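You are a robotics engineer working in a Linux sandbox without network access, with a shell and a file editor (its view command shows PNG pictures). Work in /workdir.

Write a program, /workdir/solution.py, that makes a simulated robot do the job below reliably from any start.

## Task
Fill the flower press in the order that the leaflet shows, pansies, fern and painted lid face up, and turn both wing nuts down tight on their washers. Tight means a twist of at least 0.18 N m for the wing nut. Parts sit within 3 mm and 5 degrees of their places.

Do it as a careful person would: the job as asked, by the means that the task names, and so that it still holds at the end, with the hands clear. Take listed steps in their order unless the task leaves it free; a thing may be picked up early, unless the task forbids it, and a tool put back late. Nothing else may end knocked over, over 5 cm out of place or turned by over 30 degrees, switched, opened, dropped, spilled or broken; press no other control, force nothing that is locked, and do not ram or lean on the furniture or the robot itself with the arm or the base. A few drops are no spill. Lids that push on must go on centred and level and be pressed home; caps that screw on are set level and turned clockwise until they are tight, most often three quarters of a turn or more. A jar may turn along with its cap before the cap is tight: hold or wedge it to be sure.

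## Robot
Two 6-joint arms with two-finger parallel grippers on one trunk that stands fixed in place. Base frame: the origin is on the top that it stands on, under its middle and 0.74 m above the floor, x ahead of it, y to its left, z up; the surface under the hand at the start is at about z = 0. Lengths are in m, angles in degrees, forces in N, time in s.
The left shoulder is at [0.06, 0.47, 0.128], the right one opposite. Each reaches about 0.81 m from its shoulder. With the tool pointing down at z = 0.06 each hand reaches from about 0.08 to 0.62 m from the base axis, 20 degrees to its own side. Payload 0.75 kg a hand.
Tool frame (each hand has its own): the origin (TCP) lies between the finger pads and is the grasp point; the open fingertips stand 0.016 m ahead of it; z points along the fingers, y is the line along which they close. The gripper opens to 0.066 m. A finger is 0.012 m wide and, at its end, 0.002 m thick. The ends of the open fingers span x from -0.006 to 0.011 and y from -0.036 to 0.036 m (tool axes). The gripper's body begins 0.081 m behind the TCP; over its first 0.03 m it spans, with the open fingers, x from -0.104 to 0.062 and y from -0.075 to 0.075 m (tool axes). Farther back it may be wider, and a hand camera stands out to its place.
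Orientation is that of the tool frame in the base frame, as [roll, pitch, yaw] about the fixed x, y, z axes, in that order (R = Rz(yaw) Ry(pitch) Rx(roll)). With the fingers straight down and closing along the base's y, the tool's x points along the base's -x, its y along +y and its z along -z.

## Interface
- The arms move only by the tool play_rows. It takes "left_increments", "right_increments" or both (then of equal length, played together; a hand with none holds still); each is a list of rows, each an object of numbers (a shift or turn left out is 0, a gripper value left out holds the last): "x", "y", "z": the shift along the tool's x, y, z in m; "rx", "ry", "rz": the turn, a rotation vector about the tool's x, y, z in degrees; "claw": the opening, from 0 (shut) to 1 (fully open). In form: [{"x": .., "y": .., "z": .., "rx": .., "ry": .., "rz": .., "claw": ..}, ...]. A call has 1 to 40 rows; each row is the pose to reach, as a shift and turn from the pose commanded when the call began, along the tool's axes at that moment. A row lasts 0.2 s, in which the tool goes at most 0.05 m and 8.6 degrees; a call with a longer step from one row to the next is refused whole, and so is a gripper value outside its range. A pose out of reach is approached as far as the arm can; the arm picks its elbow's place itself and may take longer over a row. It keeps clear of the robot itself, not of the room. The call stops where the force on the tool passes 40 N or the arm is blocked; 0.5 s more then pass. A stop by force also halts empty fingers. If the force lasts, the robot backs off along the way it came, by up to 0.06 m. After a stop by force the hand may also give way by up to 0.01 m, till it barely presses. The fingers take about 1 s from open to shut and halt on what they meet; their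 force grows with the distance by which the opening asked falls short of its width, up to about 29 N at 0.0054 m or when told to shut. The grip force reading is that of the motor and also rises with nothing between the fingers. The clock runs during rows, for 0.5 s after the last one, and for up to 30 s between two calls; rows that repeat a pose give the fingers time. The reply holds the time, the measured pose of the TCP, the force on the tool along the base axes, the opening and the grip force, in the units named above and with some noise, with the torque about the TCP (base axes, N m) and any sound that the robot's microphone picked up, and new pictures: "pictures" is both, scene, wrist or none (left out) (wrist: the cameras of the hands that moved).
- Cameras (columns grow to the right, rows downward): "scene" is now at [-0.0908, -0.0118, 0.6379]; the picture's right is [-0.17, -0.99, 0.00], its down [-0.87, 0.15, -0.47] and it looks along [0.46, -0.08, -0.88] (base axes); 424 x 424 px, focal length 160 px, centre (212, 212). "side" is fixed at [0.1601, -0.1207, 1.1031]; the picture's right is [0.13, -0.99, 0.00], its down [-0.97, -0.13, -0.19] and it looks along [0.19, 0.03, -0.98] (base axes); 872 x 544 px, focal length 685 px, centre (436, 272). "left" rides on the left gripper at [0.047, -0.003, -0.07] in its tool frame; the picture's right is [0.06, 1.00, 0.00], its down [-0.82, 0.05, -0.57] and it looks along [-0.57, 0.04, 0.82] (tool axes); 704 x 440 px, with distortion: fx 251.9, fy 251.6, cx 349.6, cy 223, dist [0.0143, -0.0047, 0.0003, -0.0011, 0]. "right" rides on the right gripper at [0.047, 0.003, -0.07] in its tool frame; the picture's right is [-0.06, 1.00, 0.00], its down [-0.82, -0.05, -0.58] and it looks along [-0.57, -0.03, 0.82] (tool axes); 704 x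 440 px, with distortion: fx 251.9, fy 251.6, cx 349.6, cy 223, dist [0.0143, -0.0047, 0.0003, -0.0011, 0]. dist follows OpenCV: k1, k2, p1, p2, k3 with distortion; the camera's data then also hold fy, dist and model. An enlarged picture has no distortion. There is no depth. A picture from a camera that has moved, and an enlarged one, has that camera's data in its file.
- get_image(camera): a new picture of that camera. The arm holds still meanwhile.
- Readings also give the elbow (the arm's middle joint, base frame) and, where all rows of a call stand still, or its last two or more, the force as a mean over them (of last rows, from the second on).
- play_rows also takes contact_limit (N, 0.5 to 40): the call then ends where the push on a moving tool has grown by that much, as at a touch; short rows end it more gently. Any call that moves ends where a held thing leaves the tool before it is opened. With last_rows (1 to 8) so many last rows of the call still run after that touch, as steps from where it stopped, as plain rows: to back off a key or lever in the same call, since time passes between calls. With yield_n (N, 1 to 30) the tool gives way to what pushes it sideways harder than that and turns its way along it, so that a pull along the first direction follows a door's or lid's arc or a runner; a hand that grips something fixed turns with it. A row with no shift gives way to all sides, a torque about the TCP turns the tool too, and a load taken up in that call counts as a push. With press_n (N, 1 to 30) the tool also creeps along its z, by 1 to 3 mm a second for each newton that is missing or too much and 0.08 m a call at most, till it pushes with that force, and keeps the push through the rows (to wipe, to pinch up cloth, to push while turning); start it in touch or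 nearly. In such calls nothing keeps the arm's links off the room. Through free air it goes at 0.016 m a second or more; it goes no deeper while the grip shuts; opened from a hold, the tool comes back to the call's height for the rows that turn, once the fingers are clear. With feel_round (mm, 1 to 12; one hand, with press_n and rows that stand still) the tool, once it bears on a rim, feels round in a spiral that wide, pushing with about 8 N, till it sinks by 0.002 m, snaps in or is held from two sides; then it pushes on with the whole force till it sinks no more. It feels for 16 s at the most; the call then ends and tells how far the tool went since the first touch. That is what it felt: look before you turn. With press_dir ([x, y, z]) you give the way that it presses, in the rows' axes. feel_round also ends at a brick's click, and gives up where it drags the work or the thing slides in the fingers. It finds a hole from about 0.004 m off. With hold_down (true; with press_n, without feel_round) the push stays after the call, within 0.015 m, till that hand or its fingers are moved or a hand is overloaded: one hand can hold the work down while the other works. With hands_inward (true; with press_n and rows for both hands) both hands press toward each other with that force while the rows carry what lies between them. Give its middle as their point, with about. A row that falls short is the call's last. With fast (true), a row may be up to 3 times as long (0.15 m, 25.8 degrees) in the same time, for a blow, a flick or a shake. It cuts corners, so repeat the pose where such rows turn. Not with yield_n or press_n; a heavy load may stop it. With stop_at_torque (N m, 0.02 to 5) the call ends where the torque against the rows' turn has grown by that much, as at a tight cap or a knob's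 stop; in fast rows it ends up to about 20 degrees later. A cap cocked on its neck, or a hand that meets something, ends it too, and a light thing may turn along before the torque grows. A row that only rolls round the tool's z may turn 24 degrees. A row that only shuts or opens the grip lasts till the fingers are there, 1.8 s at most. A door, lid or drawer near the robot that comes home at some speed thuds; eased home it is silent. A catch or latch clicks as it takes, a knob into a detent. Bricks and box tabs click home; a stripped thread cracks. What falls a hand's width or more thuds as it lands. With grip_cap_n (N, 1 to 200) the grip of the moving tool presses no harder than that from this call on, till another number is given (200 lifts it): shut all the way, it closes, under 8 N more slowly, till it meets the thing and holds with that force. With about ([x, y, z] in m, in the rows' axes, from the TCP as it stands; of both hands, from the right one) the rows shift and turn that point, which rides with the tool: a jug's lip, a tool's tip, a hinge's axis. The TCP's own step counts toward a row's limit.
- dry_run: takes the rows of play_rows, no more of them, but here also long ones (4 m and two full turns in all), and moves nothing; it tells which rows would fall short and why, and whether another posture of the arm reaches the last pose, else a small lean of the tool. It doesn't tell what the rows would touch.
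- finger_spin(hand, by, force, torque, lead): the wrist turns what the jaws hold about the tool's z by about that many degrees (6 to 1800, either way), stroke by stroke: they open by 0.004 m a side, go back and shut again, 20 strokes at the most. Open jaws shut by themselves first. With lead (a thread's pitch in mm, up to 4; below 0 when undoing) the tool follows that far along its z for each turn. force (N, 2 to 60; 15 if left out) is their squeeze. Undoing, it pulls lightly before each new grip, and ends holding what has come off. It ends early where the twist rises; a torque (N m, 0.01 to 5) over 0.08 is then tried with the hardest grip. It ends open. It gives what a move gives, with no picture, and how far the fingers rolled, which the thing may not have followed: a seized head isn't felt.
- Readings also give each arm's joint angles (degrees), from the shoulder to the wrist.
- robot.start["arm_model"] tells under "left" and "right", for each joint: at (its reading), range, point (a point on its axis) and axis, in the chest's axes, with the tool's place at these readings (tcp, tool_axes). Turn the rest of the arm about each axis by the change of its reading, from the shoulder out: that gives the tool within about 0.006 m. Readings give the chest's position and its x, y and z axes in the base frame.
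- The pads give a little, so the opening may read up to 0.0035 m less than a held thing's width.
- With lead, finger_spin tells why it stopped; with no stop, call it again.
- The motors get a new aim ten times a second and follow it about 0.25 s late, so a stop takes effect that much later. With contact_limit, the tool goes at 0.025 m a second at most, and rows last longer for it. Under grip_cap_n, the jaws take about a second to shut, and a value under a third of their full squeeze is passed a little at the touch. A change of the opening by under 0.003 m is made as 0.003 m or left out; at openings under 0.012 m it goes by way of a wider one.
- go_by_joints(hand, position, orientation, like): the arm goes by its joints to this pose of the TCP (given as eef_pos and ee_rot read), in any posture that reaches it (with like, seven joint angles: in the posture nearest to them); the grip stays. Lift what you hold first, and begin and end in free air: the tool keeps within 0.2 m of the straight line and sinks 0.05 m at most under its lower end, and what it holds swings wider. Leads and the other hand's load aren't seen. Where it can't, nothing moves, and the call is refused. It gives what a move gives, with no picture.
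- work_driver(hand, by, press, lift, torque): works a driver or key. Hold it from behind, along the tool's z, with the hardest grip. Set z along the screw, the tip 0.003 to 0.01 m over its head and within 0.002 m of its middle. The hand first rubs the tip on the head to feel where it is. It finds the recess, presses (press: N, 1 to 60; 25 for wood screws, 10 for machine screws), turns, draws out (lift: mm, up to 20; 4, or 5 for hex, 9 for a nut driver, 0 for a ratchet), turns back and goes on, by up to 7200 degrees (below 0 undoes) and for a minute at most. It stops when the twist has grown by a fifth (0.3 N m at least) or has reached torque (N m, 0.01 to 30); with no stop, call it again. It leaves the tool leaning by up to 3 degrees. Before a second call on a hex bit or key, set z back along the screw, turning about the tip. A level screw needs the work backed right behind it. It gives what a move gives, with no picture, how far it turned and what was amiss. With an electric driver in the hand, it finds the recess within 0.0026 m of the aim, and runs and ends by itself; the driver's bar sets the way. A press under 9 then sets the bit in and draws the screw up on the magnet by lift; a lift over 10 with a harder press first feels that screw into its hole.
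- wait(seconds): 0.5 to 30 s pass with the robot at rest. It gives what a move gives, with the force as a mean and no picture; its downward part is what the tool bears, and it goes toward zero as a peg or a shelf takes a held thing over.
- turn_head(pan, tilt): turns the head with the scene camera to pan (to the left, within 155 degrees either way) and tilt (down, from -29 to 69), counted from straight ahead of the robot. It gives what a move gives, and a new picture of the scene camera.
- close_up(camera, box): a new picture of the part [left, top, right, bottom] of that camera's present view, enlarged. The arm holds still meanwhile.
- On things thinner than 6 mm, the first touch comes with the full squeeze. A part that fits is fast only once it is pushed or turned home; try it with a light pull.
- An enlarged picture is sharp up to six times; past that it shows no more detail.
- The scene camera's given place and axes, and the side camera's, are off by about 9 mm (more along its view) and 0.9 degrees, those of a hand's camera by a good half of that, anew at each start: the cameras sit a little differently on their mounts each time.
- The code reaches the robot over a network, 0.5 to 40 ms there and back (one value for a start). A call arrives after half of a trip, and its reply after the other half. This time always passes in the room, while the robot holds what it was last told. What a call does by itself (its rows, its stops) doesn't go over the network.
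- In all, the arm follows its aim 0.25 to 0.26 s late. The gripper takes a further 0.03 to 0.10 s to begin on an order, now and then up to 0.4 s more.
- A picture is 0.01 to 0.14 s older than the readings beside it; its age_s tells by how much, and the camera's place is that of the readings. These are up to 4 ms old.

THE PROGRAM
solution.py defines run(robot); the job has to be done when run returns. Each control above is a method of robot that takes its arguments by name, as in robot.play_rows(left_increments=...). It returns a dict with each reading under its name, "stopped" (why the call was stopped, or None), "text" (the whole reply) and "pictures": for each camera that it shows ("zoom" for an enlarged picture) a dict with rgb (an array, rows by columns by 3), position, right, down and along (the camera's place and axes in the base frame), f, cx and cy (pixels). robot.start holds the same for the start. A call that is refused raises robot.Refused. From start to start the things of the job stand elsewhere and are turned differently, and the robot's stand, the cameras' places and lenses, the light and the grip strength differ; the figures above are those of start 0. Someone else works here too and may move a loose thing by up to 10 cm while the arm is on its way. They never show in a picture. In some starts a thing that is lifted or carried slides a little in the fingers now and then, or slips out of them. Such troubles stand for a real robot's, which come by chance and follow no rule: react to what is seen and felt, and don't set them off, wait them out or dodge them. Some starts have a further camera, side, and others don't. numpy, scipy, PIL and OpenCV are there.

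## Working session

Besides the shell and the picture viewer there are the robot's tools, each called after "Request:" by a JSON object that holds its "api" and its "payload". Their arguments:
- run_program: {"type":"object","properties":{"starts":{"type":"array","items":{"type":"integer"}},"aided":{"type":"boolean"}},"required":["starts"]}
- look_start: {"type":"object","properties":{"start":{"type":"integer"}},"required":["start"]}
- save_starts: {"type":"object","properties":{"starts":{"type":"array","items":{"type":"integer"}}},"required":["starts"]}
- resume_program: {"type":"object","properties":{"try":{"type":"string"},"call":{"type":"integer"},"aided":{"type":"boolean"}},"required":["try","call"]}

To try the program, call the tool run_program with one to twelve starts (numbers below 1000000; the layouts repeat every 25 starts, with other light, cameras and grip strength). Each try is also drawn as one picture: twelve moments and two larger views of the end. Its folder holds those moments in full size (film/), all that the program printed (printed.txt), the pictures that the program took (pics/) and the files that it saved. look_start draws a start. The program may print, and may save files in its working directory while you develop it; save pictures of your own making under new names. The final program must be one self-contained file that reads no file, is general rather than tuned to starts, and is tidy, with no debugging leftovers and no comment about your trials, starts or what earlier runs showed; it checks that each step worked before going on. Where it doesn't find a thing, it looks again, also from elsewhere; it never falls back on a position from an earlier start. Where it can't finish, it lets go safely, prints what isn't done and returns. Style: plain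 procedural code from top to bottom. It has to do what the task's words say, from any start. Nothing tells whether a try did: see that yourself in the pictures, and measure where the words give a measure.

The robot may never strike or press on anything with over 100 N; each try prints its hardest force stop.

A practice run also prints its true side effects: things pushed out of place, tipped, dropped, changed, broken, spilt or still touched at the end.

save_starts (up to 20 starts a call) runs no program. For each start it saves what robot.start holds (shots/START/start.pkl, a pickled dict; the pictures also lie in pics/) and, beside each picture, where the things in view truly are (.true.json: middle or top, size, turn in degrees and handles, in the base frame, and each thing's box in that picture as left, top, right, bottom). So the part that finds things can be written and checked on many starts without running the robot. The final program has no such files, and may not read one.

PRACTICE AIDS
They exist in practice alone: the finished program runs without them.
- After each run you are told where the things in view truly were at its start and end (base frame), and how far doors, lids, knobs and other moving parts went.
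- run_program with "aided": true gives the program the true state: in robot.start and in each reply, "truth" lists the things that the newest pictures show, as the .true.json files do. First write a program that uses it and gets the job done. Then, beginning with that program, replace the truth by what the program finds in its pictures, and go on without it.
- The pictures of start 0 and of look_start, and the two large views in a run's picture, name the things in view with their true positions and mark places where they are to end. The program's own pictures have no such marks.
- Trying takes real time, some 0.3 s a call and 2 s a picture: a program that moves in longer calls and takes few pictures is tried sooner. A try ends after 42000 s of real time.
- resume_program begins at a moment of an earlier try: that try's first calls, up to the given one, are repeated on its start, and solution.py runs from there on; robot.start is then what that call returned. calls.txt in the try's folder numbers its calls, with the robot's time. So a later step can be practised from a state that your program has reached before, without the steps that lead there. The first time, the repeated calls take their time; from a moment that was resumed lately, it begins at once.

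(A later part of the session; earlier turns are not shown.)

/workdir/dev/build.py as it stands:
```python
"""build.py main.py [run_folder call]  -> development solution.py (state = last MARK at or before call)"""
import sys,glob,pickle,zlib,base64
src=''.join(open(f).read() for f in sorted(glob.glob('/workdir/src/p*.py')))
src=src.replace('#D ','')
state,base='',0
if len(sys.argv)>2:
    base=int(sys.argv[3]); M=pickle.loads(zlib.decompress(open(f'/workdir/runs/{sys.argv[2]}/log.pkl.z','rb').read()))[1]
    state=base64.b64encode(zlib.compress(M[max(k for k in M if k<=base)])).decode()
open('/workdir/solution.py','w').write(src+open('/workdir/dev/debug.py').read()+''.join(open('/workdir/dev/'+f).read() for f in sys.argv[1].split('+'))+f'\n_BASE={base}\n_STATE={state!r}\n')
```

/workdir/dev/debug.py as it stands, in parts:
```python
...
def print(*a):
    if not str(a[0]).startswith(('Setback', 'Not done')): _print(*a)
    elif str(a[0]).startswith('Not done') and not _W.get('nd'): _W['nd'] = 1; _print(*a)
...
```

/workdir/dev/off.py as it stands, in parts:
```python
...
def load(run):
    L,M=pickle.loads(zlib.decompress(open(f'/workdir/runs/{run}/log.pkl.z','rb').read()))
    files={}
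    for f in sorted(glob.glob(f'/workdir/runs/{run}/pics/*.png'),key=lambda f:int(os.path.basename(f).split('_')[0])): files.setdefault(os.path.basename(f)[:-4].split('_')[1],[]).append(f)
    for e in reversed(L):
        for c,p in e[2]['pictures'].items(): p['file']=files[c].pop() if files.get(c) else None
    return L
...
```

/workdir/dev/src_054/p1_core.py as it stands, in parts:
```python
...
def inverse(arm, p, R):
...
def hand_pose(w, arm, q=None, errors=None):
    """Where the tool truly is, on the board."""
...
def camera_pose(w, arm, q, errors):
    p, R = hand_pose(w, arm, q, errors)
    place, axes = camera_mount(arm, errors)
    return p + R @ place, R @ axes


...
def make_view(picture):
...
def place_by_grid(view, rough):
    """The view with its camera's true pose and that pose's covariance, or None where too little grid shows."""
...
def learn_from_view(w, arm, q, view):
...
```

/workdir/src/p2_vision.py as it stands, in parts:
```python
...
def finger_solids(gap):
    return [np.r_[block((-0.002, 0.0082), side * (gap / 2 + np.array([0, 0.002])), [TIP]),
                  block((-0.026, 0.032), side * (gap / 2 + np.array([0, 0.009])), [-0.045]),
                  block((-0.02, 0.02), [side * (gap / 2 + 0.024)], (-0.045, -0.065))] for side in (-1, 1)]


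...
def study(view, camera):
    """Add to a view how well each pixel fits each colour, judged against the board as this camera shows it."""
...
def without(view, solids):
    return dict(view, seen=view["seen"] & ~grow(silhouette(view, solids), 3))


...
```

```bash
cd /workdir; cat dev/debug.py; echo ------; cat dev/m0.py dev/m_fresh.py dev/m_slip.py; echo -----; cat dev/t90.py dev/off.py dev/pv.py dev/mont.py dev/brief.py
```

```text
# ======== development wrapper (not part of the final program)
import pickle as _pk, copy as _cp, base64 as _b64, zlib as _zl, traceback as _tb, sys as _sys, time as _time
np.set_printoptions(precision=1, suppress=True, linewidth=200)
_LOG = []; _W = {}; _MARK = {}; _TXT = []; _MAXSET = 12
class _Rob:
    def __init__(s, r):
        s._r = r; s.start = r.start; s.Refused = r.Refused; s.truth = r.start.get('truth'); s.last = r.start
        s._keep('start', {}, r.start)
    def _keep(s, name, kw, rep):
        q = dict(rep); q['pictures'] = {c: {k: v for k, v in p.items() if k != 'rgb'} for c, p in rep.get('pictures', {}).items()}
        f = _sys._getframe(); st = []
        while f and len(st) < 12:
            st.append(f.f_code.co_name); f = f.f_back
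        ws = _W.get('w')
        snap = _cp.deepcopy({k: v for k, v in ws.items() if k not in ('robot', 'head', 'maps', 'views')}) if ws and q['pictures'] else None
        if snap and 'head' in ws: snap['head'] = {k: ws['head'][k] for k in 'pR'}
        _LOG.append((name, kw, q, st[2:], snap))
    def __getattr__(s, name):
        def call(**kw):
            rep = getattr(s._r, name)(**kw); s._keep(name, kw, rep)
            if rep.get('truth') and rep.get('pictures'): s.truth = rep['truth']
            if 'time_s' in rep: s.last = rep
            if rep.get('stopped'): say('STOPPED', _LOG[-1][3][:5], rep['stopped'][:90])
            if rep.get('sound'): say('SOUND', rep['sound'])
            return rep
        return call
def mark(w, name):
    take_readings(w, w['robot'].wait(seconds=0.5))
    n = len(_LOG) - 1 + _BASE
    _MARK[n] = _pk.dumps({k: (dict(v, rgb=v['rgb'] * 0) if k == 'head' else v) for k, v in w.items() if k not in ('robot', 'views', 'maps')})
    say('MARK next:', name, 't=%.0f cpu=%.0f' % (w['robot'].last['time_s'], _time.process_time()))
def say(*a): _TXT.append('[%d] ' % (len(_LOG) - 1 + _BASE) + ' '.join(map(str, a)))
def run(robot):
    r = _Rob(robot)
    try:
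        if _STATE:
            w = _pk.loads(_zl.decompress(_b64.b64decode(_STATE))); w.setdefault('hemmed in', None); w.setdefault('failed grips', []); w['robot'] = r; w['setbacks'] = w['all'] = 0
        else:
            if 'left' not in r.start.get('pictures', {}):
                r.start = dict(r.start, **r.wait(seconds=0.5)); r.start['pictures'] = {c: r.get_image(camera=c)['pictures'][c] for c in ('left', 'right')}
            w = make_world(r)
        _W['w'] = w
        if r.truth or r.last.get('truth'): true_board(w)
        main(w, bool(_STATE))
    except Exception:
        print(_tb.format_exc()[-900:]); say(_tb.format_exc())
    finally:
        print('calls', len(_LOG), 'cpu %.0f' % _time.process_time(), 'setbacks', _W['w'].get('all', 0))
        open('dbg.txt', 'w').write('\n'.join(_TXT) + '\n')
        open('log.pkl.z', 'wb').write(_zl.compress(_pk.dumps((_LOG, _MARK))))
def main(w, resumed): do_job(w)
_print = print
def print(*a):
    if not str(a[0]).startswith(('Setback', 'Not done')): _print(*a)
    elif str(a[0]).startswith('Not done') and not _W.get('nd'): _W['nd'] = 1; _print(*a)
def true_board(w):
    if 'tb' not in w:
        T = w['robot'].start['truth']
        ys = {'felt': (0.408, -0.156), 'corr': (0.324, 0.156, -0.408), 'fern': (0.24,), 'pans': (-0.24,), 'pain': (-0.324,)}
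        b = [t for t in T if 'project board' in t['name']][0]
        A, B = [], []
        for t in T:
            if t['name'][:4] in ys and 'centre' in t:
                y = min(ys[t['name'][:4]], key=lambda y: abs(y - t['centre'][1] + b['centre'][1]))
                A.append(y); B.append(t['centre'][:2])
        c = np.polyfit(A, np.array(B), 1)
        R = rot_z(np.arctan2(-c[0, 0], c[0, 1]))
        w['tb'] = (np.r_[c[1], 0] - 0.02 * R[:, 0], R)
    return w['tb']
def tru(w, name, fresh=None):
    if not w['robot'].truth: return []
    name = 'press base' if name in STAGES else dict(pansies='pansy', nut='wing nut', lid='press lid', card='corr').get(name, name)
    if fresh: w['robot'].get_image(camera=fresh)
    o, R = true_board(w)
    return [(R.T @ (np.array(t['centre']) - o), wrap(t['yaw'] * RAD - heading(R[:, 0])), t['tilt']) for t in w['robot'].truth if name in t['name'] and 'centre' in t and 'yaw' in t]
def trs(w, name, fresh=None, near=None):
    T = tru(w, name, fresh)
    if near is not None: T = sorted(T, key=lambda t: norm(t[0] - near))[:1]
    return '| ' + ' '.join('%s y%.0f t%s' % (p * 1000, y / RAD, t) for p, y, t in T)
def hs(w, a):
    p, R = hand_pose(w, a); r = w['robot'].last; n = a['name']
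    return '%s p%s yaw%.1f z%s gap%.1f gf%.1f F%s T%s' % (n[0], p * 1000, heading(-R[:, 0]) / RAD, R[:2, 2] / RAD, r[n + '_finger_gap'] * 1000, r[n + '_grip_force'], np.array(r[n + '_wrist_force']), r[n + '_ft_torque'])
def nutstate(w, a, label):
    r = w['robot']; r.truth = r.last.get('truth') or r.truth
    say(label, hs(w, a), 'q5 %.0f' % (a['q'][5] / RAD), trs(w, 'nut', near=hand_pose(w, a)[0]), trs(w, 'base'))
------



_MAXSET = 14
_left0 = left_to_do
def left_to_do(w): return [s for s in _left0(w) if s[1] is add_layer][:1] if w["press"]["kind"] == _W.setdefault("k", w["press"]["kind"]) else []
def main(w, resumed):
    take_readings(w, w["robot"].wait(seconds=0.5))
    for a in w["arms"]: a["aim"] = a["q"].copy(); a["held"] = None; fix_command(w, a)
    do_job(w)

_rng = None; _inj = dict(left=None, count=0); _MAXSET = 30
_take, _play = take, play
def take(w, arm, thing):
    global _rng
    if _rng is None: _rng = np.random.default_rng(int(abs(w["board"][0][0]) * 1e7))
    _inj["left"] = None
    _take(w, arm, thing)
    if _inj["count"] < 5 and _rng.random() < 0.33: _inj["left"] = int(_rng.integers(4, 24))
def play(w, arm, poses, claws=None, **options):
    if not arm["held"] or _inj["left"] is None or claws is not None: return _play(w, arm, poses, claws, **options)
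    if _inj["left"] >= len(poses):
        _inj["left"] -= len(poses); return _play(w, arm, poses, claws, **options)
    k, _inj["left"] = max(_inj["left"], 1), None; _inj["count"] += 1
    _play(w, arm, poses[:k], **options); kind = arm["held"]["kind"]; at = held_pose(w, arm)[0]
    _play(w, arm, [poses[k - 1]] * 4, [min(arm["gap"] + 0.012, OPENING)] * 4)
    reply = _play(w, arm, [poses[k - 1]] * 2, [0, 0])
    say('DROPPED', kind, at * 1000, trs(w, kind, fresh=arm["name"], near=at * [1, 1, 0]))
    return dict(reply, stopped="injected slip")
-----
exec(open('dev/off.py').read())
def world_at(L,i):
    """world with head views and maps from the two zooms before entry i"""
    ks=[k for k in range(i,0,-1) if 'zoom' in L[k][2]['pictures']][:2][::-1]
    w=copy.deepcopy(L[ks[1]][4]); w.setdefault('failed grips',[])
    views=[raw(L[k])[1] for k in ks]; w['head']=dict(w['head'])
    global head_picture
    it=iter(views); head_picture=lambda w,c: dict(next(it),p=w['head']['p'],R=w['head']['R'])
    survey(w); return w
if __name__=='__main__':
    L=load('049_start218'); w=world_at(L,490)
    print(w['press']['p']*1000)
    print('head', [(t['score'],t['p']*1000,tilt_of(t['R'])/RAD) for t in in_view(w,'felt',w['views'])])
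    for k in range(463,492):
        if set(L[k][2]['pictures'])&{'left','right'}:
            _,a,v=hview(L,k); print(k,a['name'])
            for t in measure(v,'felt',np.array([-0.08,0.175,RISER]),0.06):
                print('   %.2f'%t['score'],t['p']*1000,'tilt %.0f'%(tilt_of(t['R'])/RAD),t['R'][:,2]*100); thing=t
    print([t for t in truths(L,450,w) if 'felt' in t[0]])
    for name,t in (('seen',thing),('true',dict(kind='felt',p=np.array([-0.0815,0.1784,0.025]),R=rot_z(101*RAD)@turn([22*RAD,0,0])))):
        print(name,t['R'][:,2]*100)
        for a in w['arms']:
            for g in grips_on(w,a,t): print('  ',a['name'],g['p']*1000,'ease %.0f'%(ease(w,a,g['p'],g['R'])/RAD),'clear %.1f'%(1000*clearance(w,g['p'],g['R'],g['opening'])))
    mont([v['rgb'][...,::-1].copy() for v in w['views']],'pics/a1.png',2,640)
"""offline helpers"""
import sys,glob,pickle,zlib,json,os,time,copy
sys.path.insert(0,'/workdir/dev')
exec(''.join(open(f).read() for f in sorted(glob.glob('/workdir/src/p*.py'))))
from mont import mont
np.set_printoptions(precision=1,suppress=True,linewidth=200)
def load(run):
    L,M=pickle.loads(zlib.decompress(open(f'/workdir/runs/{run}/log.pkl.z','rb').read()))
    files={}
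    for f in sorted(glob.glob(f'/workdir/runs/{run}/pics/*.png'),key=lambda f:int(os.path.basename(f).split('_')[0])): files.setdefault(os.path.basename(f)[:-4].split('_')[1],[]).append(f)
    for e in reversed(L):
        for c,p in e[2]['pictures'].items(): p['file']=files[c].pop() if files.get(c) else None
    return L
def raw(e):
    c,p=list(e[2]['pictures'].items())[0]
    return c,make_view(dict(p,rgb=cv2.imread(p['file'])[...,::-1]))
def hview(L,i,refine=True):
    c,v=raw(L[i]); w=copy.deepcopy(L[i][4]); arm=[a for a in w['arms'] if a['name']==c][0]
    v['p'],v['R']=camera_pose(w,arm,arm['q'],arm['errors'])
    placed=refine and (place_by_grid(v,False) or place_by_grid(v,True))
    if placed: learn_from_view(w,arm,arm['q'],placed); v['p'],v['R']=camera_pose(w,arm,arm['q'],arm['errors'])
    p,R=hand_pose(w,arm); v=without(study(v,arm),[p+f@R.T for f in finger_solids(arm['gap'])])
    return w,arm,v
def board_frame(s):
    T={(t['name'],tuple(t['centre'])):t for f in glob.glob(f'/workdir/shots/{s%25}/pics/*.true.json') for t in json.load(open(f))['things'] if 'centre' in t}.values()
    Ls=np.array(sorted([t['centre'][:2] for t in T if t['name'][:4] in('corr','felt','fern','pans','pain')],key=lambda c:c[1]))
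    R=rot_z(-np.arctan(np.polyfit(Ls[:,1],Ls[:,0],1)[0]))
    return np.r_[Ls.mean(0),0]-R[:,0]*0.02,R,list(T)
def rect(v,c,half,res,R=np.eye(3)):
    a,b=np.meshgrid(np.arange(-half,half,res),np.arange(half,-half,-res))
    q=project(v,c+a[...,None]*R[:,0]+b[...,None]*R[:,1]).astype(np.float32)
    return cv2.remap(v['rgb'],q[...,0],q[...,1],cv2.INTER_CUBIC)[...,::-1].copy()

def zview(L,i):
    c,v=raw(L[i]); return study(dict(v,**L[i][4]['head']),{})
def draw(v,things,im=None,k=1):
    im=cv2.resize(v['rgb'][...,::-1],None,fx=k,fy=k,interpolation=cv2.INTER_CUBIC) if im is None else im
    for t in things:
        pts,_=outline(v,t['kind'],t['p'],t['R'])
        for u in (project(v,pts)+.5)*k-.5: cv2.circle(im,tuple(np.round(u).astype(int).tolist()),int(k>2),(0,255,0) if t['kind']!='base' else (0,0,255),-1)
    return im
def truths(L,i,w):
    o,R=w['tb']; return [(t['name'],R.T@(np.array(t['centre'])-o),wrap(t['yaw']*RAD-heading(R[:,0])),t['tilt']) for t in L[i][2].get('truth',[]) if 'centre' in t and 'yaw' in t]
"""pv.py run base cols width i1 i2 ... : pictures by call number"""
exec(open('dev/off.py').read())
L=load(sys.argv[1]); base=int(sys.argv[2]); ims=[]
for i in sys.argv[5:]:
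    k=int(i)-base
    while not L[k][2]['pictures']: k-=1
    im=raw(L[k])[1]['rgb'][...,::-1].copy(); cv2.putText(im,str(k+base),(4,18),0,0.6,(0,255,255),2); ims.append(im)
mont(ims,'pics/a1.png',int(sys.argv[3]),int(sys.argv[4]))
import sys,cv2,numpy as np
def mont(ims,out,cols=2,w=704):
    ims=[cv2.resize(i,(w,int(i.shape[0]*w/i.shape[1])),interpolation=cv2.INTER_AREA if w<i.shape[1] else cv2.INTER_CUBIC) for i in ims]
    h=max(i.shape[0] for i in ims)
    rows=(len(ims)+cols-1)//cols
    M=np.zeros((rows*h,cols*w,3),np.uint8)
    for k,i in enumerate(ims): M[k//cols*h:k//cols*h+i.shape[0],k%cols*w:k%cols*w+w]=i
    cv2.imwrite(out,M)
if __name__=='__main__':
    out,cols,w=sys.argv[1],int(sys.argv[2]),int(sys.argv[3])
    ims=[]
    for f in sys.argv[4:]:
        i=cv2.imread(f); cv2.putText(i,f.split('/')[-1][:-4],(4,16),0,0.55,(0,255,255),1); ims.append(i)
    mont(ims,out,cols,w)
import sys,re
run=sys.argv[1]; a=int(sys.argv[2]) if len(sys.argv)>2 else 0; b=int(sys.argv[3]) if len(sys.argv)>3 else 99999
for l in open(f'/workdir/runs/{run}/dbg.txt'):
    m=re.match(r'\[(\d+)\] (\w+)',l)
    if not m: print(l.rstrip()[:200]); continue
    if not a<=int(m.group(1))<=b or m.group(2) in('first','settled','press'): continue
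    l=re.sub(r' T\[.*?\]','',l); l=re.sub(r'array\((.*?)\)',r'\1',l); l=re.sub(r'\[ +','[',l); l=re.sub(r' +\]',']',l); l=re.sub(r"'play', 'drive', 'step_joints', ",'',l)
    print(re.sub(r' +',' ',l).rstrip()[:165])
```

```bash
cd /workdir; awk '$4=="close_up" || $4=="get_image"{print $1,$2,$4}' runs/054_start5013/calls.txt | awk '$2>740' | head -150 | tr '\n' ';'; echo; ls runs/054_start5013/pics/*.png | sed 's/.*\///' | tr '\n' ' '
```

```text
417 741.3 get_image;423 750.3 get_image;429 758.3 get_image;433 764.4 close_up;434 764.5 close_up;438 775.1 get_image;443 782.2 get_image;451 796.7 get_image;454 803.1 get_image;457 809.2 get_image;460 813.1 get_image;464 818.5 get_image;468 823.2 get_image;471 829.3 get_image;474 835.4 get_image;477 839.3 get_image;494 872.2 close_up;495 872.2 close_up;500 886.3 get_image;507 900.1 get_image;521 924.6 get_image;524 931.0 get_image;527 937.1 get_image;530 941.1 get_image;535 947.6 get_image;539 952.2 get_image;542 958.3 get_image;545 964.4 get_image;548 968.3 get_image;565 998.0 close_up;566 998.0 close_up;571 1012.8 get_image;576 1020.0 get_image;585 1035.3 close_up;586 1035.4 close_up;590 1045.5 get_image;595 1053.3 get_image;602 1062.1 get_image;612 1081.2 close_up;613 1081.2 close_up;618 1095.2 get_image;624 1110.0 get_image;638 1133.0 close_up;639 1133.0 close_up;642 1141.3 get_image;650 1150.9 close_up;651 1150.9 close_up;655 1160.0 get_image;660 1167.5 get_image;668 1178.6 get_image;678 1199.3 close_up;679 1199.3 close_up;684 1213.2 get_image;689 1225.0 get_image;697 1238.2 get_image;700 1244.5 get_image;703 1250.7 get_image;706 1254.5 get_image;709 1257.9 get_image;713 1263.0 get_image;717 1267.4 get_image;720 1273.5 get_image;723 1279.6 get_image;726 1283.5 get_image;732 1292.0 get_image;738 1299.0 get_image;746 1308.6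 close_up;747 1308.6 close_up;751 1318.3 get_image;757 1332.5 get_image;765 1346.8 get_image;768 1353.1 get_image;771 1359.2 get_image;774 1363.1 get_image;777 1366.4 get_image;782 1373.5 get_image;786 1378.2 get_image;789 1384.3 get_image;792 1390.3 get_image;795 1394.2 get_image;810 1416.6 close_up;811 1416.6 close_up;815 1427.2 get_image;820 1434.6 get_image;829 1449.4 get_image;832 1455.8 get_image;835 1461.9 get_image;838 1465.8 get_image;843 1472.9 get_image;849 1480.4 get_image;853 1486.4 close_up;854 1486.5 close_up;857 1495.6 get_image;862 1504.0 get_image;867 1513.3 get_image;872 1524.0 get_image;877 1537.3 get_image;883 1552.7 get_image;889 1567.5 get_image;897 1577.5 close_up;898 1577.5 close_up;901 1586.4 get_image;906 1594.9 get_image;911 1604.1 get_image;916 1614.8 get_image;922 1627.8 get_image;930 1637.7 close_up;931 1637.7 close_up;934 1646.3 get_image;939 1654.8 get_image;945 1665.7 get_image;953 1675.1 close_up;954 1675.2 close_up;957 1683.6 get_image;962 1692.1 get_image;967 1701.2 get_image;972 1711.9 get_image;977 1725.4 get_image;983 1740.8 get_image;990 1751.5 close_up;991 1751.5 close_up;995 1762.5 get_image;1000 1769.7 get_image;1006 1777.9 get_image;1016 1795.3 close_up;1017 1795.4 close_up;1021 1807.9 get_image;1027 1821.6 get_image;1033 1830.3 get_image;1044 1851.2 close_up;1045 1851.2 close_up;1048 1861.5 get_image;1053 1870.0 get_image;1059 1880.6 get_image;1065 1894.3 get_image;1071 1903.1 get_image;1081 1922.4 close_up;1082 1922.4 close_up;1085 1931.2 get_image;1090 1939.7 get_image;1096 1950.4 get_image;1104 1959.9 close_up;1105 1960.0 close_up;1108 1968.8 get_image;1113 1977.2 get_image;1118 1986.5 get_image;1123 1997.2 get_image;1129 2010.0 get_image;1134 2018.5 get_image;1143 2029.7 close_up;
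000_left.png 000_right.png 000_scene.png 000_side.png 006_scene.png 007_zoom.png 011_left.png 015_left.png 019_left.png 023_left.png 028_left.png 034_right.png 038_right.png 042_right.png 046_right.png 051_right.png 055_zoom.png 056_zoom.png 061_right.png 067_right.png 078_right.png 094_zoom.png 095_zoom.png 1000_right.png 1006_right.png 100_right.png 1014_zoom.png 1015_zoom.png 1019_left.png 1024_right.png 1029_left.png 1034_right.png 1039_left.png 1045_right.png 1052_zoom.png 1053_zoom.png 1057_right.png 1062_right.png 1069_right.png 106_right.png 1079_zoom.png 1080_zoom.png 1084_right.png 1090_right.png 1096_right.png 1107_zoom.png 1108_zoom.png 1111_left.png 1117_right.png 1123_right.png 1129_right.png 1135_right.png 1145_zoom.png 1146_zoom.png 1149_left.png 114_right.png 1154_right.png 1160_right.png 1168_zoom.png 1169_zoom.png 1173_left.png 1178_right.png 1183_left.png 1188_right.png 1194_right.png 1199_right.png 1208_zoom.png 1209_zoom.png 1212_left.png 1217_right.png 1222_left.png 1227_right.png 1234_right.png 1239_right.png 1248_zoom.png 1249_zoom.png 1252_left.png 1257_right.png 1262_left.png 1267_right.png 1273_right.png 1278_right.png 1287_zoom.png 1288_zoom.png 128_zoom.png 1291_left.png 1297_right.png 129_zoom.png 1302_left.png 1307_right.png 1313_right.png 1321_zoom.png 1322_zoom.png 1325_left.png 1330_right.png 1335_left.png 1340_right.png 1346_right.png 134_right.png 1351_right.png 1361_zoom.png 1362_zoom.png 1365_left.png 1370_right.png 1375_left.png 1380_right.png 1386_right.png 1394_zoom.png 1395_zoom.png 1398_left.png 1403_right.png 1408_left.png 140_right.png 1413_right.png 1418_left.png 1425_right.png 1432_zoom.png 1433_zoom.png 1437_right.png 1443_right.png 1450_right.png 1461_zoom.png 1462_zoom.png 1465_left.png 1470_right.png 1476_right.png 147_right.png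 1482_right.png 1489_right.png 1501_zoom.png 1502_zoom.png 1505_left.png 1510_right.png 1515_left.png 1520_right.png 1525_left.png 1531_right.png 1537_right.png 1542_right.png 1551_zoom.png 1552_zoom.png 1555_left.png 1561_right.png 1566_left.png 1571_right.png 1577_right.png 1582_right.png 158_zoom.png 159_zoom.png 1603_zoom.png 1604_zoom.png 1607_right.png 1615_zoom.png 1616_zoom.png 1619_left.png 1624_right.png 1629_left.png 1634_right.png 1641_right.png 1649_zoom.png 164_left.png 1650_zoom.png 1653_left.png 1658_right.png 1663_left.png 1668_right.png 1674_right.png 1683_zoom.png 1684_zoom.png 1687_left.png 1692_right.png 1698_right.png 169_left.png 1706_zoom.png 1707_zoom.png 1710_left.png 1715_right.png 1720_left.png 1725_right.png 1732_right.png 176_left.png 179_left.png 184_left.png 190_left.png 195_zoom.png 196_zoom.png 200_right.png 206_right.png 214_right.png 218_right.png 224_right.png 231_right.png 236_zoom.png 237_zoom.png 241_right.png 247_right.png 254_right.png 257_right.png 265_right.png 272_right.png 277_zoom.png 278_zoom.png 282_left.png 287_left.png 295_left.png 298_left.png 303_left.png 310_left.png 314_zoom.png 315_zoom.png 320_left.png 326_left.png 333_left.png 336_left.png 344_left.png 350_left.png 354_zoom.png 355_zoom.png 359_left.png 365_left.png 372_left.png 376_left.png 381_left.png 388_left.png 392_zoom.png 393_zoom.png 397_right.png 402_right.png 411_right.png 415_right.png 424_right.png 432_right.png 436_zoom.png 437_zoom.png 441_right.png 446_right.png 455_right.png 459_right.png 463_right.png 469_right.png 475_right.png 480_zoom.png 481_zoom.png 485_left.png 490_left.png 498_left.png 501_left.png 505_left.png 508_left.png 512_left.png 516_left.png 519_left.png 522_left.png 525_left.png 543_zoom.png 544_zoom.png 549_left.png 557_left.png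 571_left.png 574_left.png 577_left.png 580_left.png 586_left.png 590_left.png 593_left.png 596_left.png 599_left.png 617_zoom.png 618_zoom.png 623_left.png 628_left.png 637_zoom.png 638_zoom.png 642_right.png 648_right.png 655_right.png 665_zoom.png 666_zoom.png 671_left.png 678_left.png 692_zoom.png 693_zoom.png 696_left.png 704_zoom.png 705_zoom.png 709_right.png 715_right.png 723_right.png 733_zoom.png 734_zoom.png 739_left.png 744_left.png 753_left.png 756_left.png 759_left.png 762_left.png 765_left.png 769_left.png 773_left.png 776_left.png 779_left.png 782_left.png 788_left.png 795_left.png 803_zoom.png 804_zoom.png 808_left.png 814_left.png 822_left.png 825_left.png 828_left.png 832_left.png 835_left.png 840_left.png 844_left.png 847_left.png 850_left.png 853_left.png 868_zoom.png 869_zoom.png 873_left.png 878_left.png 888_left.png 891_left.png 894_left.png 897_left.png 902_left.png 908_left.png 912_zoom.png 913_zoom.png 916_left.png 921_right.png 927_left.png 932_right.png 937_left.png 943_right.png 949_right.png 957_zoom.png 958_zoom.png 961_left.png 967_right.png 972_left.png 977_right.png 983_right.png 991_zoom.png 992_zoom.png 995_left.png 
```

```bash
cd /workdir; P=runs/054_start5013/pics; python3 dev/mont.py pics/a1.png 3 520 $P/490_left.png $P/498_left.png $P/508_left.png $P/512_left.png $P/522_left.png $P/525_left.png $P/557_left.png $P/571_left.png $P/580_left.png $P/586_left.png $P/596_left.png $P/599_left.png
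```

```text
(no output)
```

View /workdir/pics/a1.png

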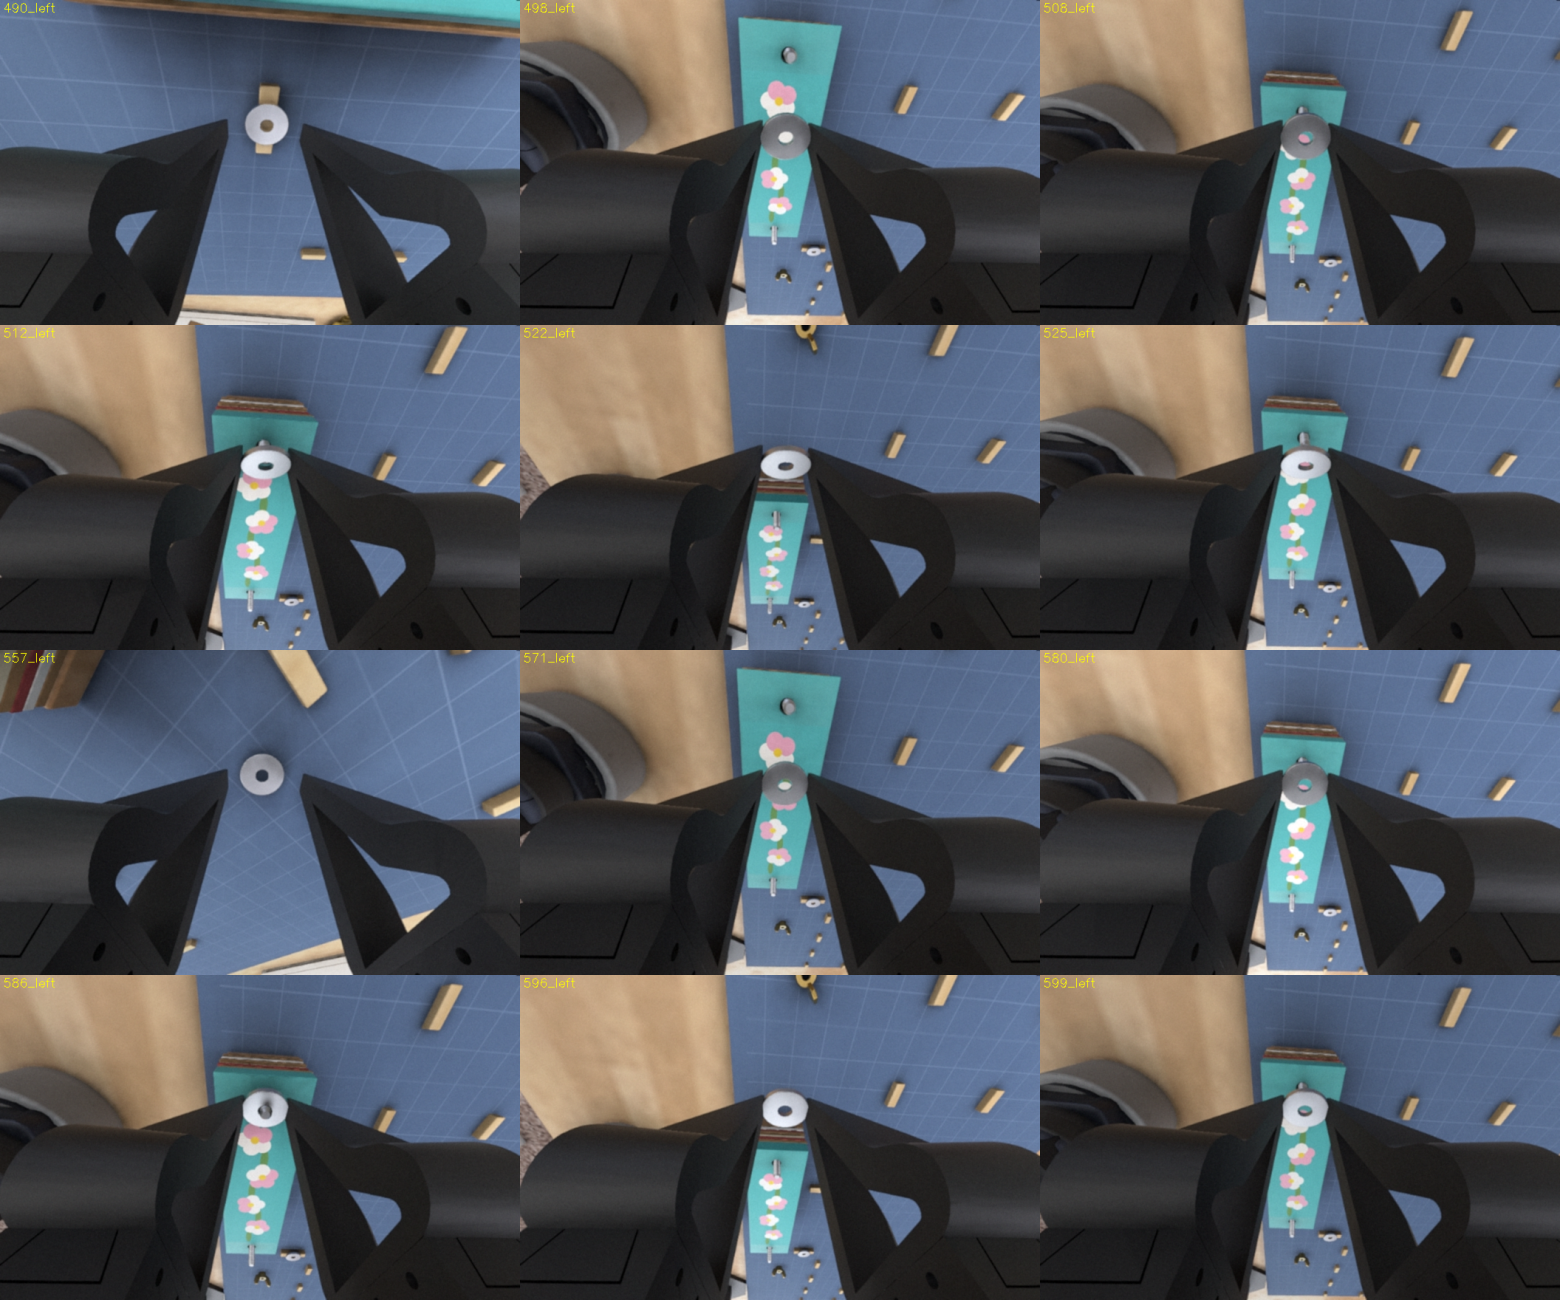

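```bash
cd /workdir; cat > dev/m_w4.py <<'E'

_MAXSET = 5
_left0 = left_to_do
def left_to_do(w): return _left0(w)[:-5]
E
python3 dev/build.py m_w4.py; tail -5 solution.py | cut -c1-100
```

```text
_left0 = left_to_do
def left_to_do(w): return _left0(w)[:-5]

_BASE=0
_STATE=''
```

Request:
{"api": "run_program", "payload": {"starts": [5013], "aided": true}}

```text
start 5013: the program ran to its end; ended at 1124 s after 654 calls; force stops 1, the hardest at 40 N; side effects: none; picture: runs/055_start5013/film.png
truly, at the start (base frame, m): flower press base middle [0.413, -0.117, 0.05], turned -73.0 degrees; corrugated card middle [0.348, 0.046, 0.023], turned -177.0 degrees; pansy blotter middle [0.369, -0.35, 0.023], turned -177.0 degrees; felt pad middle [0.365, -0.266, 0.023], turned -177.0 degrees; corrugated card middle [0.339, 0.213, 0.023], turned -177.0 degrees; fern blotter middle [0.344, 0.13, 0.023], turned -177.0 degrees; felt pad middle [0.335, 0.297, 0.023], turned -177.0 degrees; corrugated card middle [0.378, -0.517, 0.023], turned -177.0 degrees; painted press lid middle [0.374, -0.434, 0.027], turned -177.0 degrees; thick washer middle [0.261, -0.02, 0.023], turned 93.0 degrees; thick washer middle [0.272, -0.21, 0.023], turned 93.0 degrees; wing nut middle [0.211, -0.182, 0.02], turned 24.0 degrees; wing nut middle [0.194, -0.243, 0.02], turned -39.0 degrees; flower press project board middle [0.336, -0.111, 0.011], turned -87.0 degrees; red cloth weight middle [0.663, 0.238, 0.05], turned 90.0 degrees; flower press leaflet middle [0.714, -0.091, 0.133], turned -97.0 degrees
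truly, at the end (base frame, m): flower press base middle [0.186, -0.012, 0.05], turned -87.0 degrees; corrugated card middle [0.185, -0.012, 0.032], turned 93.0 degrees; pansy blotter middle [0.185, -0.012, 0.036], turned -87.0 degrees; felt pad middle [0.186, -0.013, 0.04], turned 93.0 degrees; corrugated card middle [0.185, -0.012, 0.044], turned -87.0 degrees; fern blotter middle [0.185, -0.013, 0.048], turned -87.0 degrees; felt pad middle [0.184, -0.012, 0.051], turned 93.0 degrees; corrugated card middle [0.185, -0.014, 0.055], turned -87.0 degrees; painted press lid middle [0.186, -0.013, 0.063], turned -87.0 degrees; thick washer middle [0.181, 0.068, 0.071], turned -19.0 degrees; thick washer middle [0.19, -0.093, 0.071], turned -165.0 degrees; wing nut middle [0.203, -0.303, 0.023], turned 160.0 degrees; wing nut middle [0.19, 0.204, 0.023], turned 3.0 degrees; dress form middle [0.65, 0.62, 0.424], turned to -0.0 degrees (shut 0.0, open 360.0)
truly, parts that move: dress form turns from 0 (shut) to 360 (open) degrees: -0 at the start, -0 to -0 on the way, -0 at the end
calls 655 cpu 89 setbacks 2
```

```bash
cd /workdir; grep -n "MARK next: put on the left washer" runs/055_start5013/dbg.txt | head -2; python3 dev/brief.py 055_start5013 440 700
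```

```text
230:[563] MARK next: put on the left washer t=975 cpu=81
[441] located felt [('0.91', [22.2, 409.9])]
[445] closer felt 0.97 [20.2 407.8 23.] tilt 0 roll 0 | [20.2 407.7 23.] y180 t0
[450] closer felt 0.98 [20.3 408. 23.] tilt 0 roll 0 | [20.2 407.7 23.] y180 t0
[455] gripped l p[-11.9 408.3 34.6] yaw0.0 z[-0.4 0.4] gap53.2 gf11.5 F[3.7 -2.8 0.2] miss [-0.2 0.3 -0.4] merit 0.0
[459] hold 0.92 moved 0.8 [-32.6 -0.1 13.9] z [0.5 0.] at [-98.1 128.8 102.8] tilt [0.1 -0.3] | [-98.8 128.6 105.] y90 t1
[459] body 0.82 [-145.1 107.5 13.] 90.0 | [-145. 107. 50.] y-90 t0
[459] studs 0.93 [-145.1 106.7 13.] 90.1
[462] hold 0.93 moved 0.2 [-32.6 -0.1 13.8] z [0.5 -0.1] at [-144.1 107. 102.7] tilt [-0.1 -0.2] | [-144. 107. 105.] y90 t0
[464] over l p[-144.9 139.4 105.4] yaw-89.9 z[0. -0.3] gap53.2 gf11.8 F[-0.5 0.9 -2.9] [-145. 106.7 91.7] -90.1
[465] dipped l p[-145.1 139.8 92.5] yaw-89.9 z[-0.2 1.2] gap53.2 gf12.0 F[-1.9 6.9 0.1] [-145.2 107.4 78.] -90.1
[467] hold 0.92 moved 0.4 [-32.7 -0.3 13.7] z [0.4 -0.4] at [-145.6 107.4 77.9] tilt [-0.2 -0.9] | [-146. 108.1 80.] y90 t1
[468] slid l p[-145.2 139.7 66.8] yaw-89.8 z[-0.4 1.] gap53.2 gf12.3 F[0. -1.3 7.4] [-145.5 107.2 52.6] -90.1
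[473] seated felt 0.85 0.96 [-1.2 1. 0.3] [0.2 0.] | [-146. 107.1 52.] y90 t0
[474] MARK next: put on layer 7 (card) t=835 cpu=70
[479] located card [('0.77', [24.8, -415.8])]
[483] closer card 0.99 [20.4 -408.1 23.] tilt 0 roll 0 | [19.9 -407.4 23.] y180 t0
[488] closer card 0.99 [20.3 -408.1 23.] tilt 0 roll 0 | [19.9 -407.4 23.] y180 t0
[492] gripped r p[-10.9 -407.9 35.5] yaw0.2 z[-0.4 0.2] gap53.2 gf12.3 F[0.1 -0.6 0.] miss [0.8 0.2 0.5] merit 0.0
[496] hold 0.98 moved 1.2 [-31.6 -0.1 14.9] z [0.6 0.3] at [-97.4 87.3 102.4] tilt [-0.3 0.1] | [-98. 87.5 105.] y-90 t0
[496] body 0.90 [-145.5 106.6 13.] 90.2 | [-145. 107. 50.] y-90 t0
[496] studs 0.72 [-145.3 106.9 13.] 90.5
[499] hold 0.99 moved 0.2 [-31.6 -0.1 14.9] z [0.5 0.5] at [-145.3 107.3 102.] tilt [-0.2 -0.1] | [-145. 107. 104.] y-89 t0
[504] over r p[-144.2 75.9 108.6] yaw91.1 z[-0.2 0.4] gap53.2 gf11.8 F[-1.7 -0.6 -0.7] [-144.8 107.6 93.9] 90.7
[505] dipped r p[-145.3 75.3 94.7] yaw91.0 z[-1. -1.3] gap53.2 gf12.3 F[-1.4 -5.4 0.4] [-146. 106.6 79.1] 90.6
[507] hold 0.88 moved 4.0 [-31.6 -0.1 13.9] z [2.3 0.5] at [-145.9 106.4 80.] tilt [0.6 -0.9] | [-146.1 106.1 83.] y-89 t1
[511] hold 0.98 moved 0.2 [-31.7 -0.1 13.9] z [2.3 0.3] at [-98.2 86.6 102.1] tilt [0.5 0.4] | [-98.1 86.5 105.] y-89 t1
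[511] body 0.96 [-145.6 106.1 13.] 90.2 | [-145. 107. 50.] y-90 t0
[511] studs 0.69 [-145.1 106.8 13.] 90.3
[514] hold 0.98 moved 0.1 [-31.6 -0.1 13.9] z [2.3 0.4] at [-143.4 107.4 102.1] tilt [-0.1 0.1] | [-144. 108. 104.] y-89 t0
[516] over r p[-144.7 75.9 106.3] yaw90.8 z[-0.1 -1.6] gap53.2 gf12.6 F[1.6 1.3 -1.2] [-145. 107.2 91.5] 90.3
[517] dipped r p[-144.9 75.2 95.2] yaw90.7 z[-0.5 -2.9] gap53.2 gf11.9 F[-1.1 -1.7 3.6] [-145.3 106.1 79.7] 90.3
[519] hold 0.93 moved 0.2 [-31.7 -0.1 13.8] z [2.3 0.5] at [-145.5 106.3 79.7] tilt [0.1 0.7] | [-146.1 106.1 82.] y-90 t1
[520] slid r p[-145.7 74.5 70.3] yaw90.8 z[-0.5 -2.6] gap53.2 gf12.4 F[0. 3.6 4.8] [-146.2 105.6 55.] 90.4
[525] seated card 0.88 0.97 [-1. -1.4 -0.2] [0. -0.1] | [-146.2 105.1 56.] y-90 t0
[526] MARK next: put on layer 8 (lid) t=916 cpu=75
[531] located lid [('0.94', [21.7, -327.5])]
[535] closer lid 0.93 [20.4 -324. 27.] tilt 0 roll 0 | [20.3 -324.3 27.] y180 t0
[540] closer lid 0.95 [20.3 -324.1 27.] tilt 0 roll 0 | [20.3 -324.3 27.] y180 t0
[543] gripped r p[-10.8 -323.3 35.4] yaw-0.2 z[0.3 0.1] gap53.4 gf19.4 F[3.5 0.4 -0.3] miss [0.9 0.6 0.4] merit 0.0
[547] hold 1.00 moved 0.9 [-31.3 0. 14.9] z [-0.1 0.1] at [-98.3 86.4 100.2] tilt [0. 0.] | [-98.1 86.5 107.] y-90 t0
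[547] body 0.86 [-145.6 106.3 13.] 90.3 | [-145. 107. 50.] y-90 t0
[547] studs 0.66 [-145.1 106.6 13.] 90.2
[550] hold 1.00 moved 0.4 [-31.4 -0.1 14.9] z [-0.2 0.6] at [-146.6 105.1 100.8] tilt [-0.3 0.5] | [-147.2 105.2 107.] y-90 t1
[553] over r p[-144.9 75.5 107.6] yaw90.5 z[-0.5 1.1] gap53.4 gf19.4 F[0.8 1.8 0.4] [-145.2 107.2 93.3] 90.3
[554] dipped r p[-144.8 75.4 95.2] yaw90.4 z[-1. -0.1] gap53.4 gf19.5 F[0. -1.1 2.] [-145.2 106.8 80.3] 90.2
[556] hold 1.00 moved 0.3 [-31.4 -0. 15.] z [-0.2 0.8] at [-145.3 106.9 79.9] tilt [0.3 0.3] | [-145. 107. 86.] y-90 t1
[557] slid r p[-144.9 74.6 74.] yaw90.4 z[-1. -0.] gap53.4 gf19.3 F[0.2 1.7 3.8] [-145.3 106. 59.] 90.2
[562] seated lid 0.90 0.90 [-0.1 -0.6 -0.8] [-0.4 -0.1] | [-145.1 106. 63.] y-90 t0
[563] MARK next: put on the left washer t=975 cpu=81
[568] located washer [('0.84', [-69.6, -97.8]), ('0.83', [-69.9, 93.])]
[572] closer washer 0.88 [-69.9 95.1 22.5] tilt 0 roll 0 | [-70.6 95.1 23.] y90 t0
[572] merits left ['1.50/-0/0', '1.50/180/0', '1.46/15/0', '1.42/-15/0', '1.35/-165/0', '1.25/165/0']
[577] closer washer 0.91 [-70. 95. 22.5] tilt 0 roll 0 | [-70.6 95.1 23.] y90 t0
[582] gripped l p[-67. 95.6 32.5] yaw-0.1 z[-0.1 1.2] gap23.1 gf19.7 F[-2. 5.8 -0.2] miss [-0. 0.6 -2.5] merit 0
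[586] hold 0.71 moved 1.0 [3.8 -0.3 11.1] z [0.1 -0.] at [-146.5 156.8 106.3] tilt [0.2 0.1] | [-146.4 156.2 107.] y-12 t1
[586] body 0.99 [-145.2 106. 13.] 90.2 | [-145. 107. 50.] y-90 t0
[589] studs 0.83 [-145.3 106.5 13.] 90.2
[592] studs 0.90 [-144.8 106.5 13.] 90.2
[595] hold 0.89 moved 0.7 [3.3 -0.1 11.3] z [0.1 0.] at [-146. 188.5 108.2] tilt [0.2 -0.1] | [-146.7 188.2 109.] y-12 t1
[596] over l p[-144.7 182.7 104.7] yaw-89.5 z[0.3 -0.8] gap22.5 gf17.5 F[2.7 -8.1 1.9] [-144.7 185.8 93.3] -89.5
[597] dipped l p[-145.5 182.8 91.] yaw-89.5 z[-0.1 0.8] gap21.6 gf19.6 F[-1.3 4.8 0.] [-145.6 186.2 79.7] -89.5
[599] hold 0.90 moved 0.8 [3.7 0.1 12.] z [0.1 0.] at [-145.3 186.7 79.] tilt [0.1 -0.7] | [-145.8 186.2 81.] y-21 t5
[600] slid l p[-145.4 183.2 86.4] yaw-89.8 z[-0.1 0.4] gap21.6 gf19.6 F[4.3 -12.7 -0.4] [-145.4 187. 74.5] -89.8
[605] body 0.95 [-145.3 105.9 13.] 90.3 | [-145. 107. 50.] y-90 t0
[605] seated washer 0.95 0.90 [0.2 1.5 0.2] [0. 0.] | [-145.8 187.2 71.] y-22 t0
[606] MARK next: put on the right washer t=1046 cpu=85
[611] located washer [('0.84', [-69.5, -97.9])]
[615] closer washer 0.89 [-69.8 -95. 22.5] tilt 0 roll 0 | [-69.7 -95.2 23.] y90 t0
[615] merits right ['1.50/-0/0', '1.50/180/0', '1.46/15/0', '1.46/165/0', '1.46/-165/0', '1.46/-15/0']
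[620] closer washer 0.91 [-70. -95.1 22.5] tilt 0 roll 0 | [-69.7 -95.2 23.] y90 t0
[625] gripped r p[-66.5 -94.1 35.] yaw-0.0 z[-0.5 -0.8] gap23.1 gf19.7 F[-0.9 -0.3 -0.7] miss [0.4 0.9 0.] merit 0
[629] hold 0.86 moved 0.6 [2.9 0. 14.4] z [0.5 0.] at [-145.9 55.5 101.8] tilt [0.1 -0.1] | [-145.8 55. 104.] y180 t1
[629] body 0.92 [-145.2 106. 13.] 90.2 | [-145. 107. 50.] y-90 t0
[632] studs 0.83 [-145.2 106.6 13.] 90.2
[635] studs 0.73 [-145. 106.6 13.] 90.2
[638] hold 0.85 moved 0.5 [3.3 0.1 14.2] z [0.5 0.] at [-144.3 26.2 104.6] tilt [-0. -0.5] | [-144.4 25.9 106.] y-170 t1
[640] over r p[-144.5 30.5 108.3] yaw90.4 z[0.3 0.7] gap22.6 gf18.4 F[-1.3 -3.3 -1.8] [-144.4 27.4 94.] 91.2
[642] dipped r p[-145. 30.4 95.1] yaw90.5 z[-0.5 -0.8] gap22.6 gf18.4 F[0. -0.8 2.3] [-145.1 26.9 80.9] 91.3
[644] hold 0.90 moved 0.5 [3.1 0.2 14.7] z [0.5 0.] at [-145.3 27. 79.1] tilt [0.5 0.4] | [-145.3 26.9 81.] y-169 t3
[645] slid r p[-145. 29. 86.1] yaw90.5 z[0.1 -0.2] gap22.6 gf18.3 F[4.3 9.9 0.] [-145.1 25.8 71.5] 91.3
[650] body 0.90 [-145.2 107.6 13.] 90.3 | [-145. 107. 50.] y-90 t0
[650] seated washer 0.89 0.94 [-0.1 -1.8 -0.4] [0. 0.] | [-145.4 25.9 71.] y-168 t0
[651] MARK next: end t=1118 cpu=89
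```

```bash
cd /workdir; grep -n "STOPPED\|SETBACK\|SOUND" runs/055_start5013/dbg.txt | cut -c1-250; cat runs/054_start5013/pics/498_left.json | head -c 700; cat > dev/t96.py <<'E'
exec(open('dev/off.py').read())
L=load('055_start5013')
W0=L[586][4]
def fview(name,gap=0.0226,w=None):
    w=copy.deepcopy(w or W0); side=name.split('_')[1]; arm=[a for a in w['arms'] if a['name']==side][0]
    J=json.load(open(f'runs/054_start5013/pics/{name}.json'))
    v=make_view(dict(J,rgb=cv2.imread(f'runs/054_start5013/pics/{name}.png')[...,::-1]))
    R=v['R']@arm['mount'][1].T; p=v['p']-R@arm['mount'][0]
    arm['q']=inverse(arm,p,R); arm['gap']=gap
    v['p'],v['R']=camera_pose(w,arm,arm['q'],arm['errors'])
    placed=place_by_grid(v,False) or place_by_grid(v,True)
    if placed:
        d=placed['p']-v['p']
        learn_from_view(w,arm,arm['q'],placed); v['p'],v['R']=camera_pose(w,arm,arm['q'],arm['errors'])
    else: d=np.full(3,np.nan)
    p,R=hand_pose(w,arm); v=without(study(v,arm),[p+f@R.T for f in finger_solids(arm['gap'])])
    return w,arm,v,d
if __name__=='__main__':
    for n in '498 501 505 508 512 571 574 577 580 586'.split():
        w,arm,v,d=fview(n+'_left')
        print(n,d*1000,hand_pose(w,arm)[0]*1000)
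E
python3 dev/t96.py
```

```text
5:[54] SETBACK the hand's camera does not show the nut where it was seen before
12:[92] STOPPED ['play', 'drive', 'step_joints', 'dip', 'take'] stopped in row 4 (right hand): the force on the tool passed its limit at 40 N (the reading
13:[92] SETBACK the right arm was stopped: stopped in row 4 (right hand): the force on the tool passed its limit at 40 N (the readings are from after the stop); the commanded pose is now the measured one
{"position": [0.1826, 0.0843, 0.1888], "right": [0.9966, 0.0826, 0.005], "down": [0.0653, -0.8219, 0.5659], "along": [0.0508, -0.5635, -0.8245], "f": 251.9, "cx": 349.6, "cy": 223.0, "fy": 251.6, "dist": [0.0143, -0.0047, 0.0003, -0.0011, 0], "model": "radial", "age_s": 0.05}498 [-1.2  1.  -0.9] [-143.9  153.9  119.5]
501 [ 0.4  2.  -0.3] [-73.7 188.1 120. ]
505 [-1.4  1.2 -0.6] [-144.2  258.7  121.8]
508 [-1.5  1.3 -0.1] [-143.1  186.5  119.3]
512 [-1.   1.2 -0.2] [-142.9  183.4   94.6]
571 [-1.2  0.9 -0.9] [-143.1  154.1  118.2]
574 [ 0.6  2.  -0.4] [-74.3 186.4 118.9]
577 [-1.4  1.4 -0.8] [-143.8  257.   121.3]
580 [-1.2  1.5 -0.4] [-143.   187.6  120.9]
586 [-1.   1.4 -0.2] [-143.3  186.1   94.6]
```

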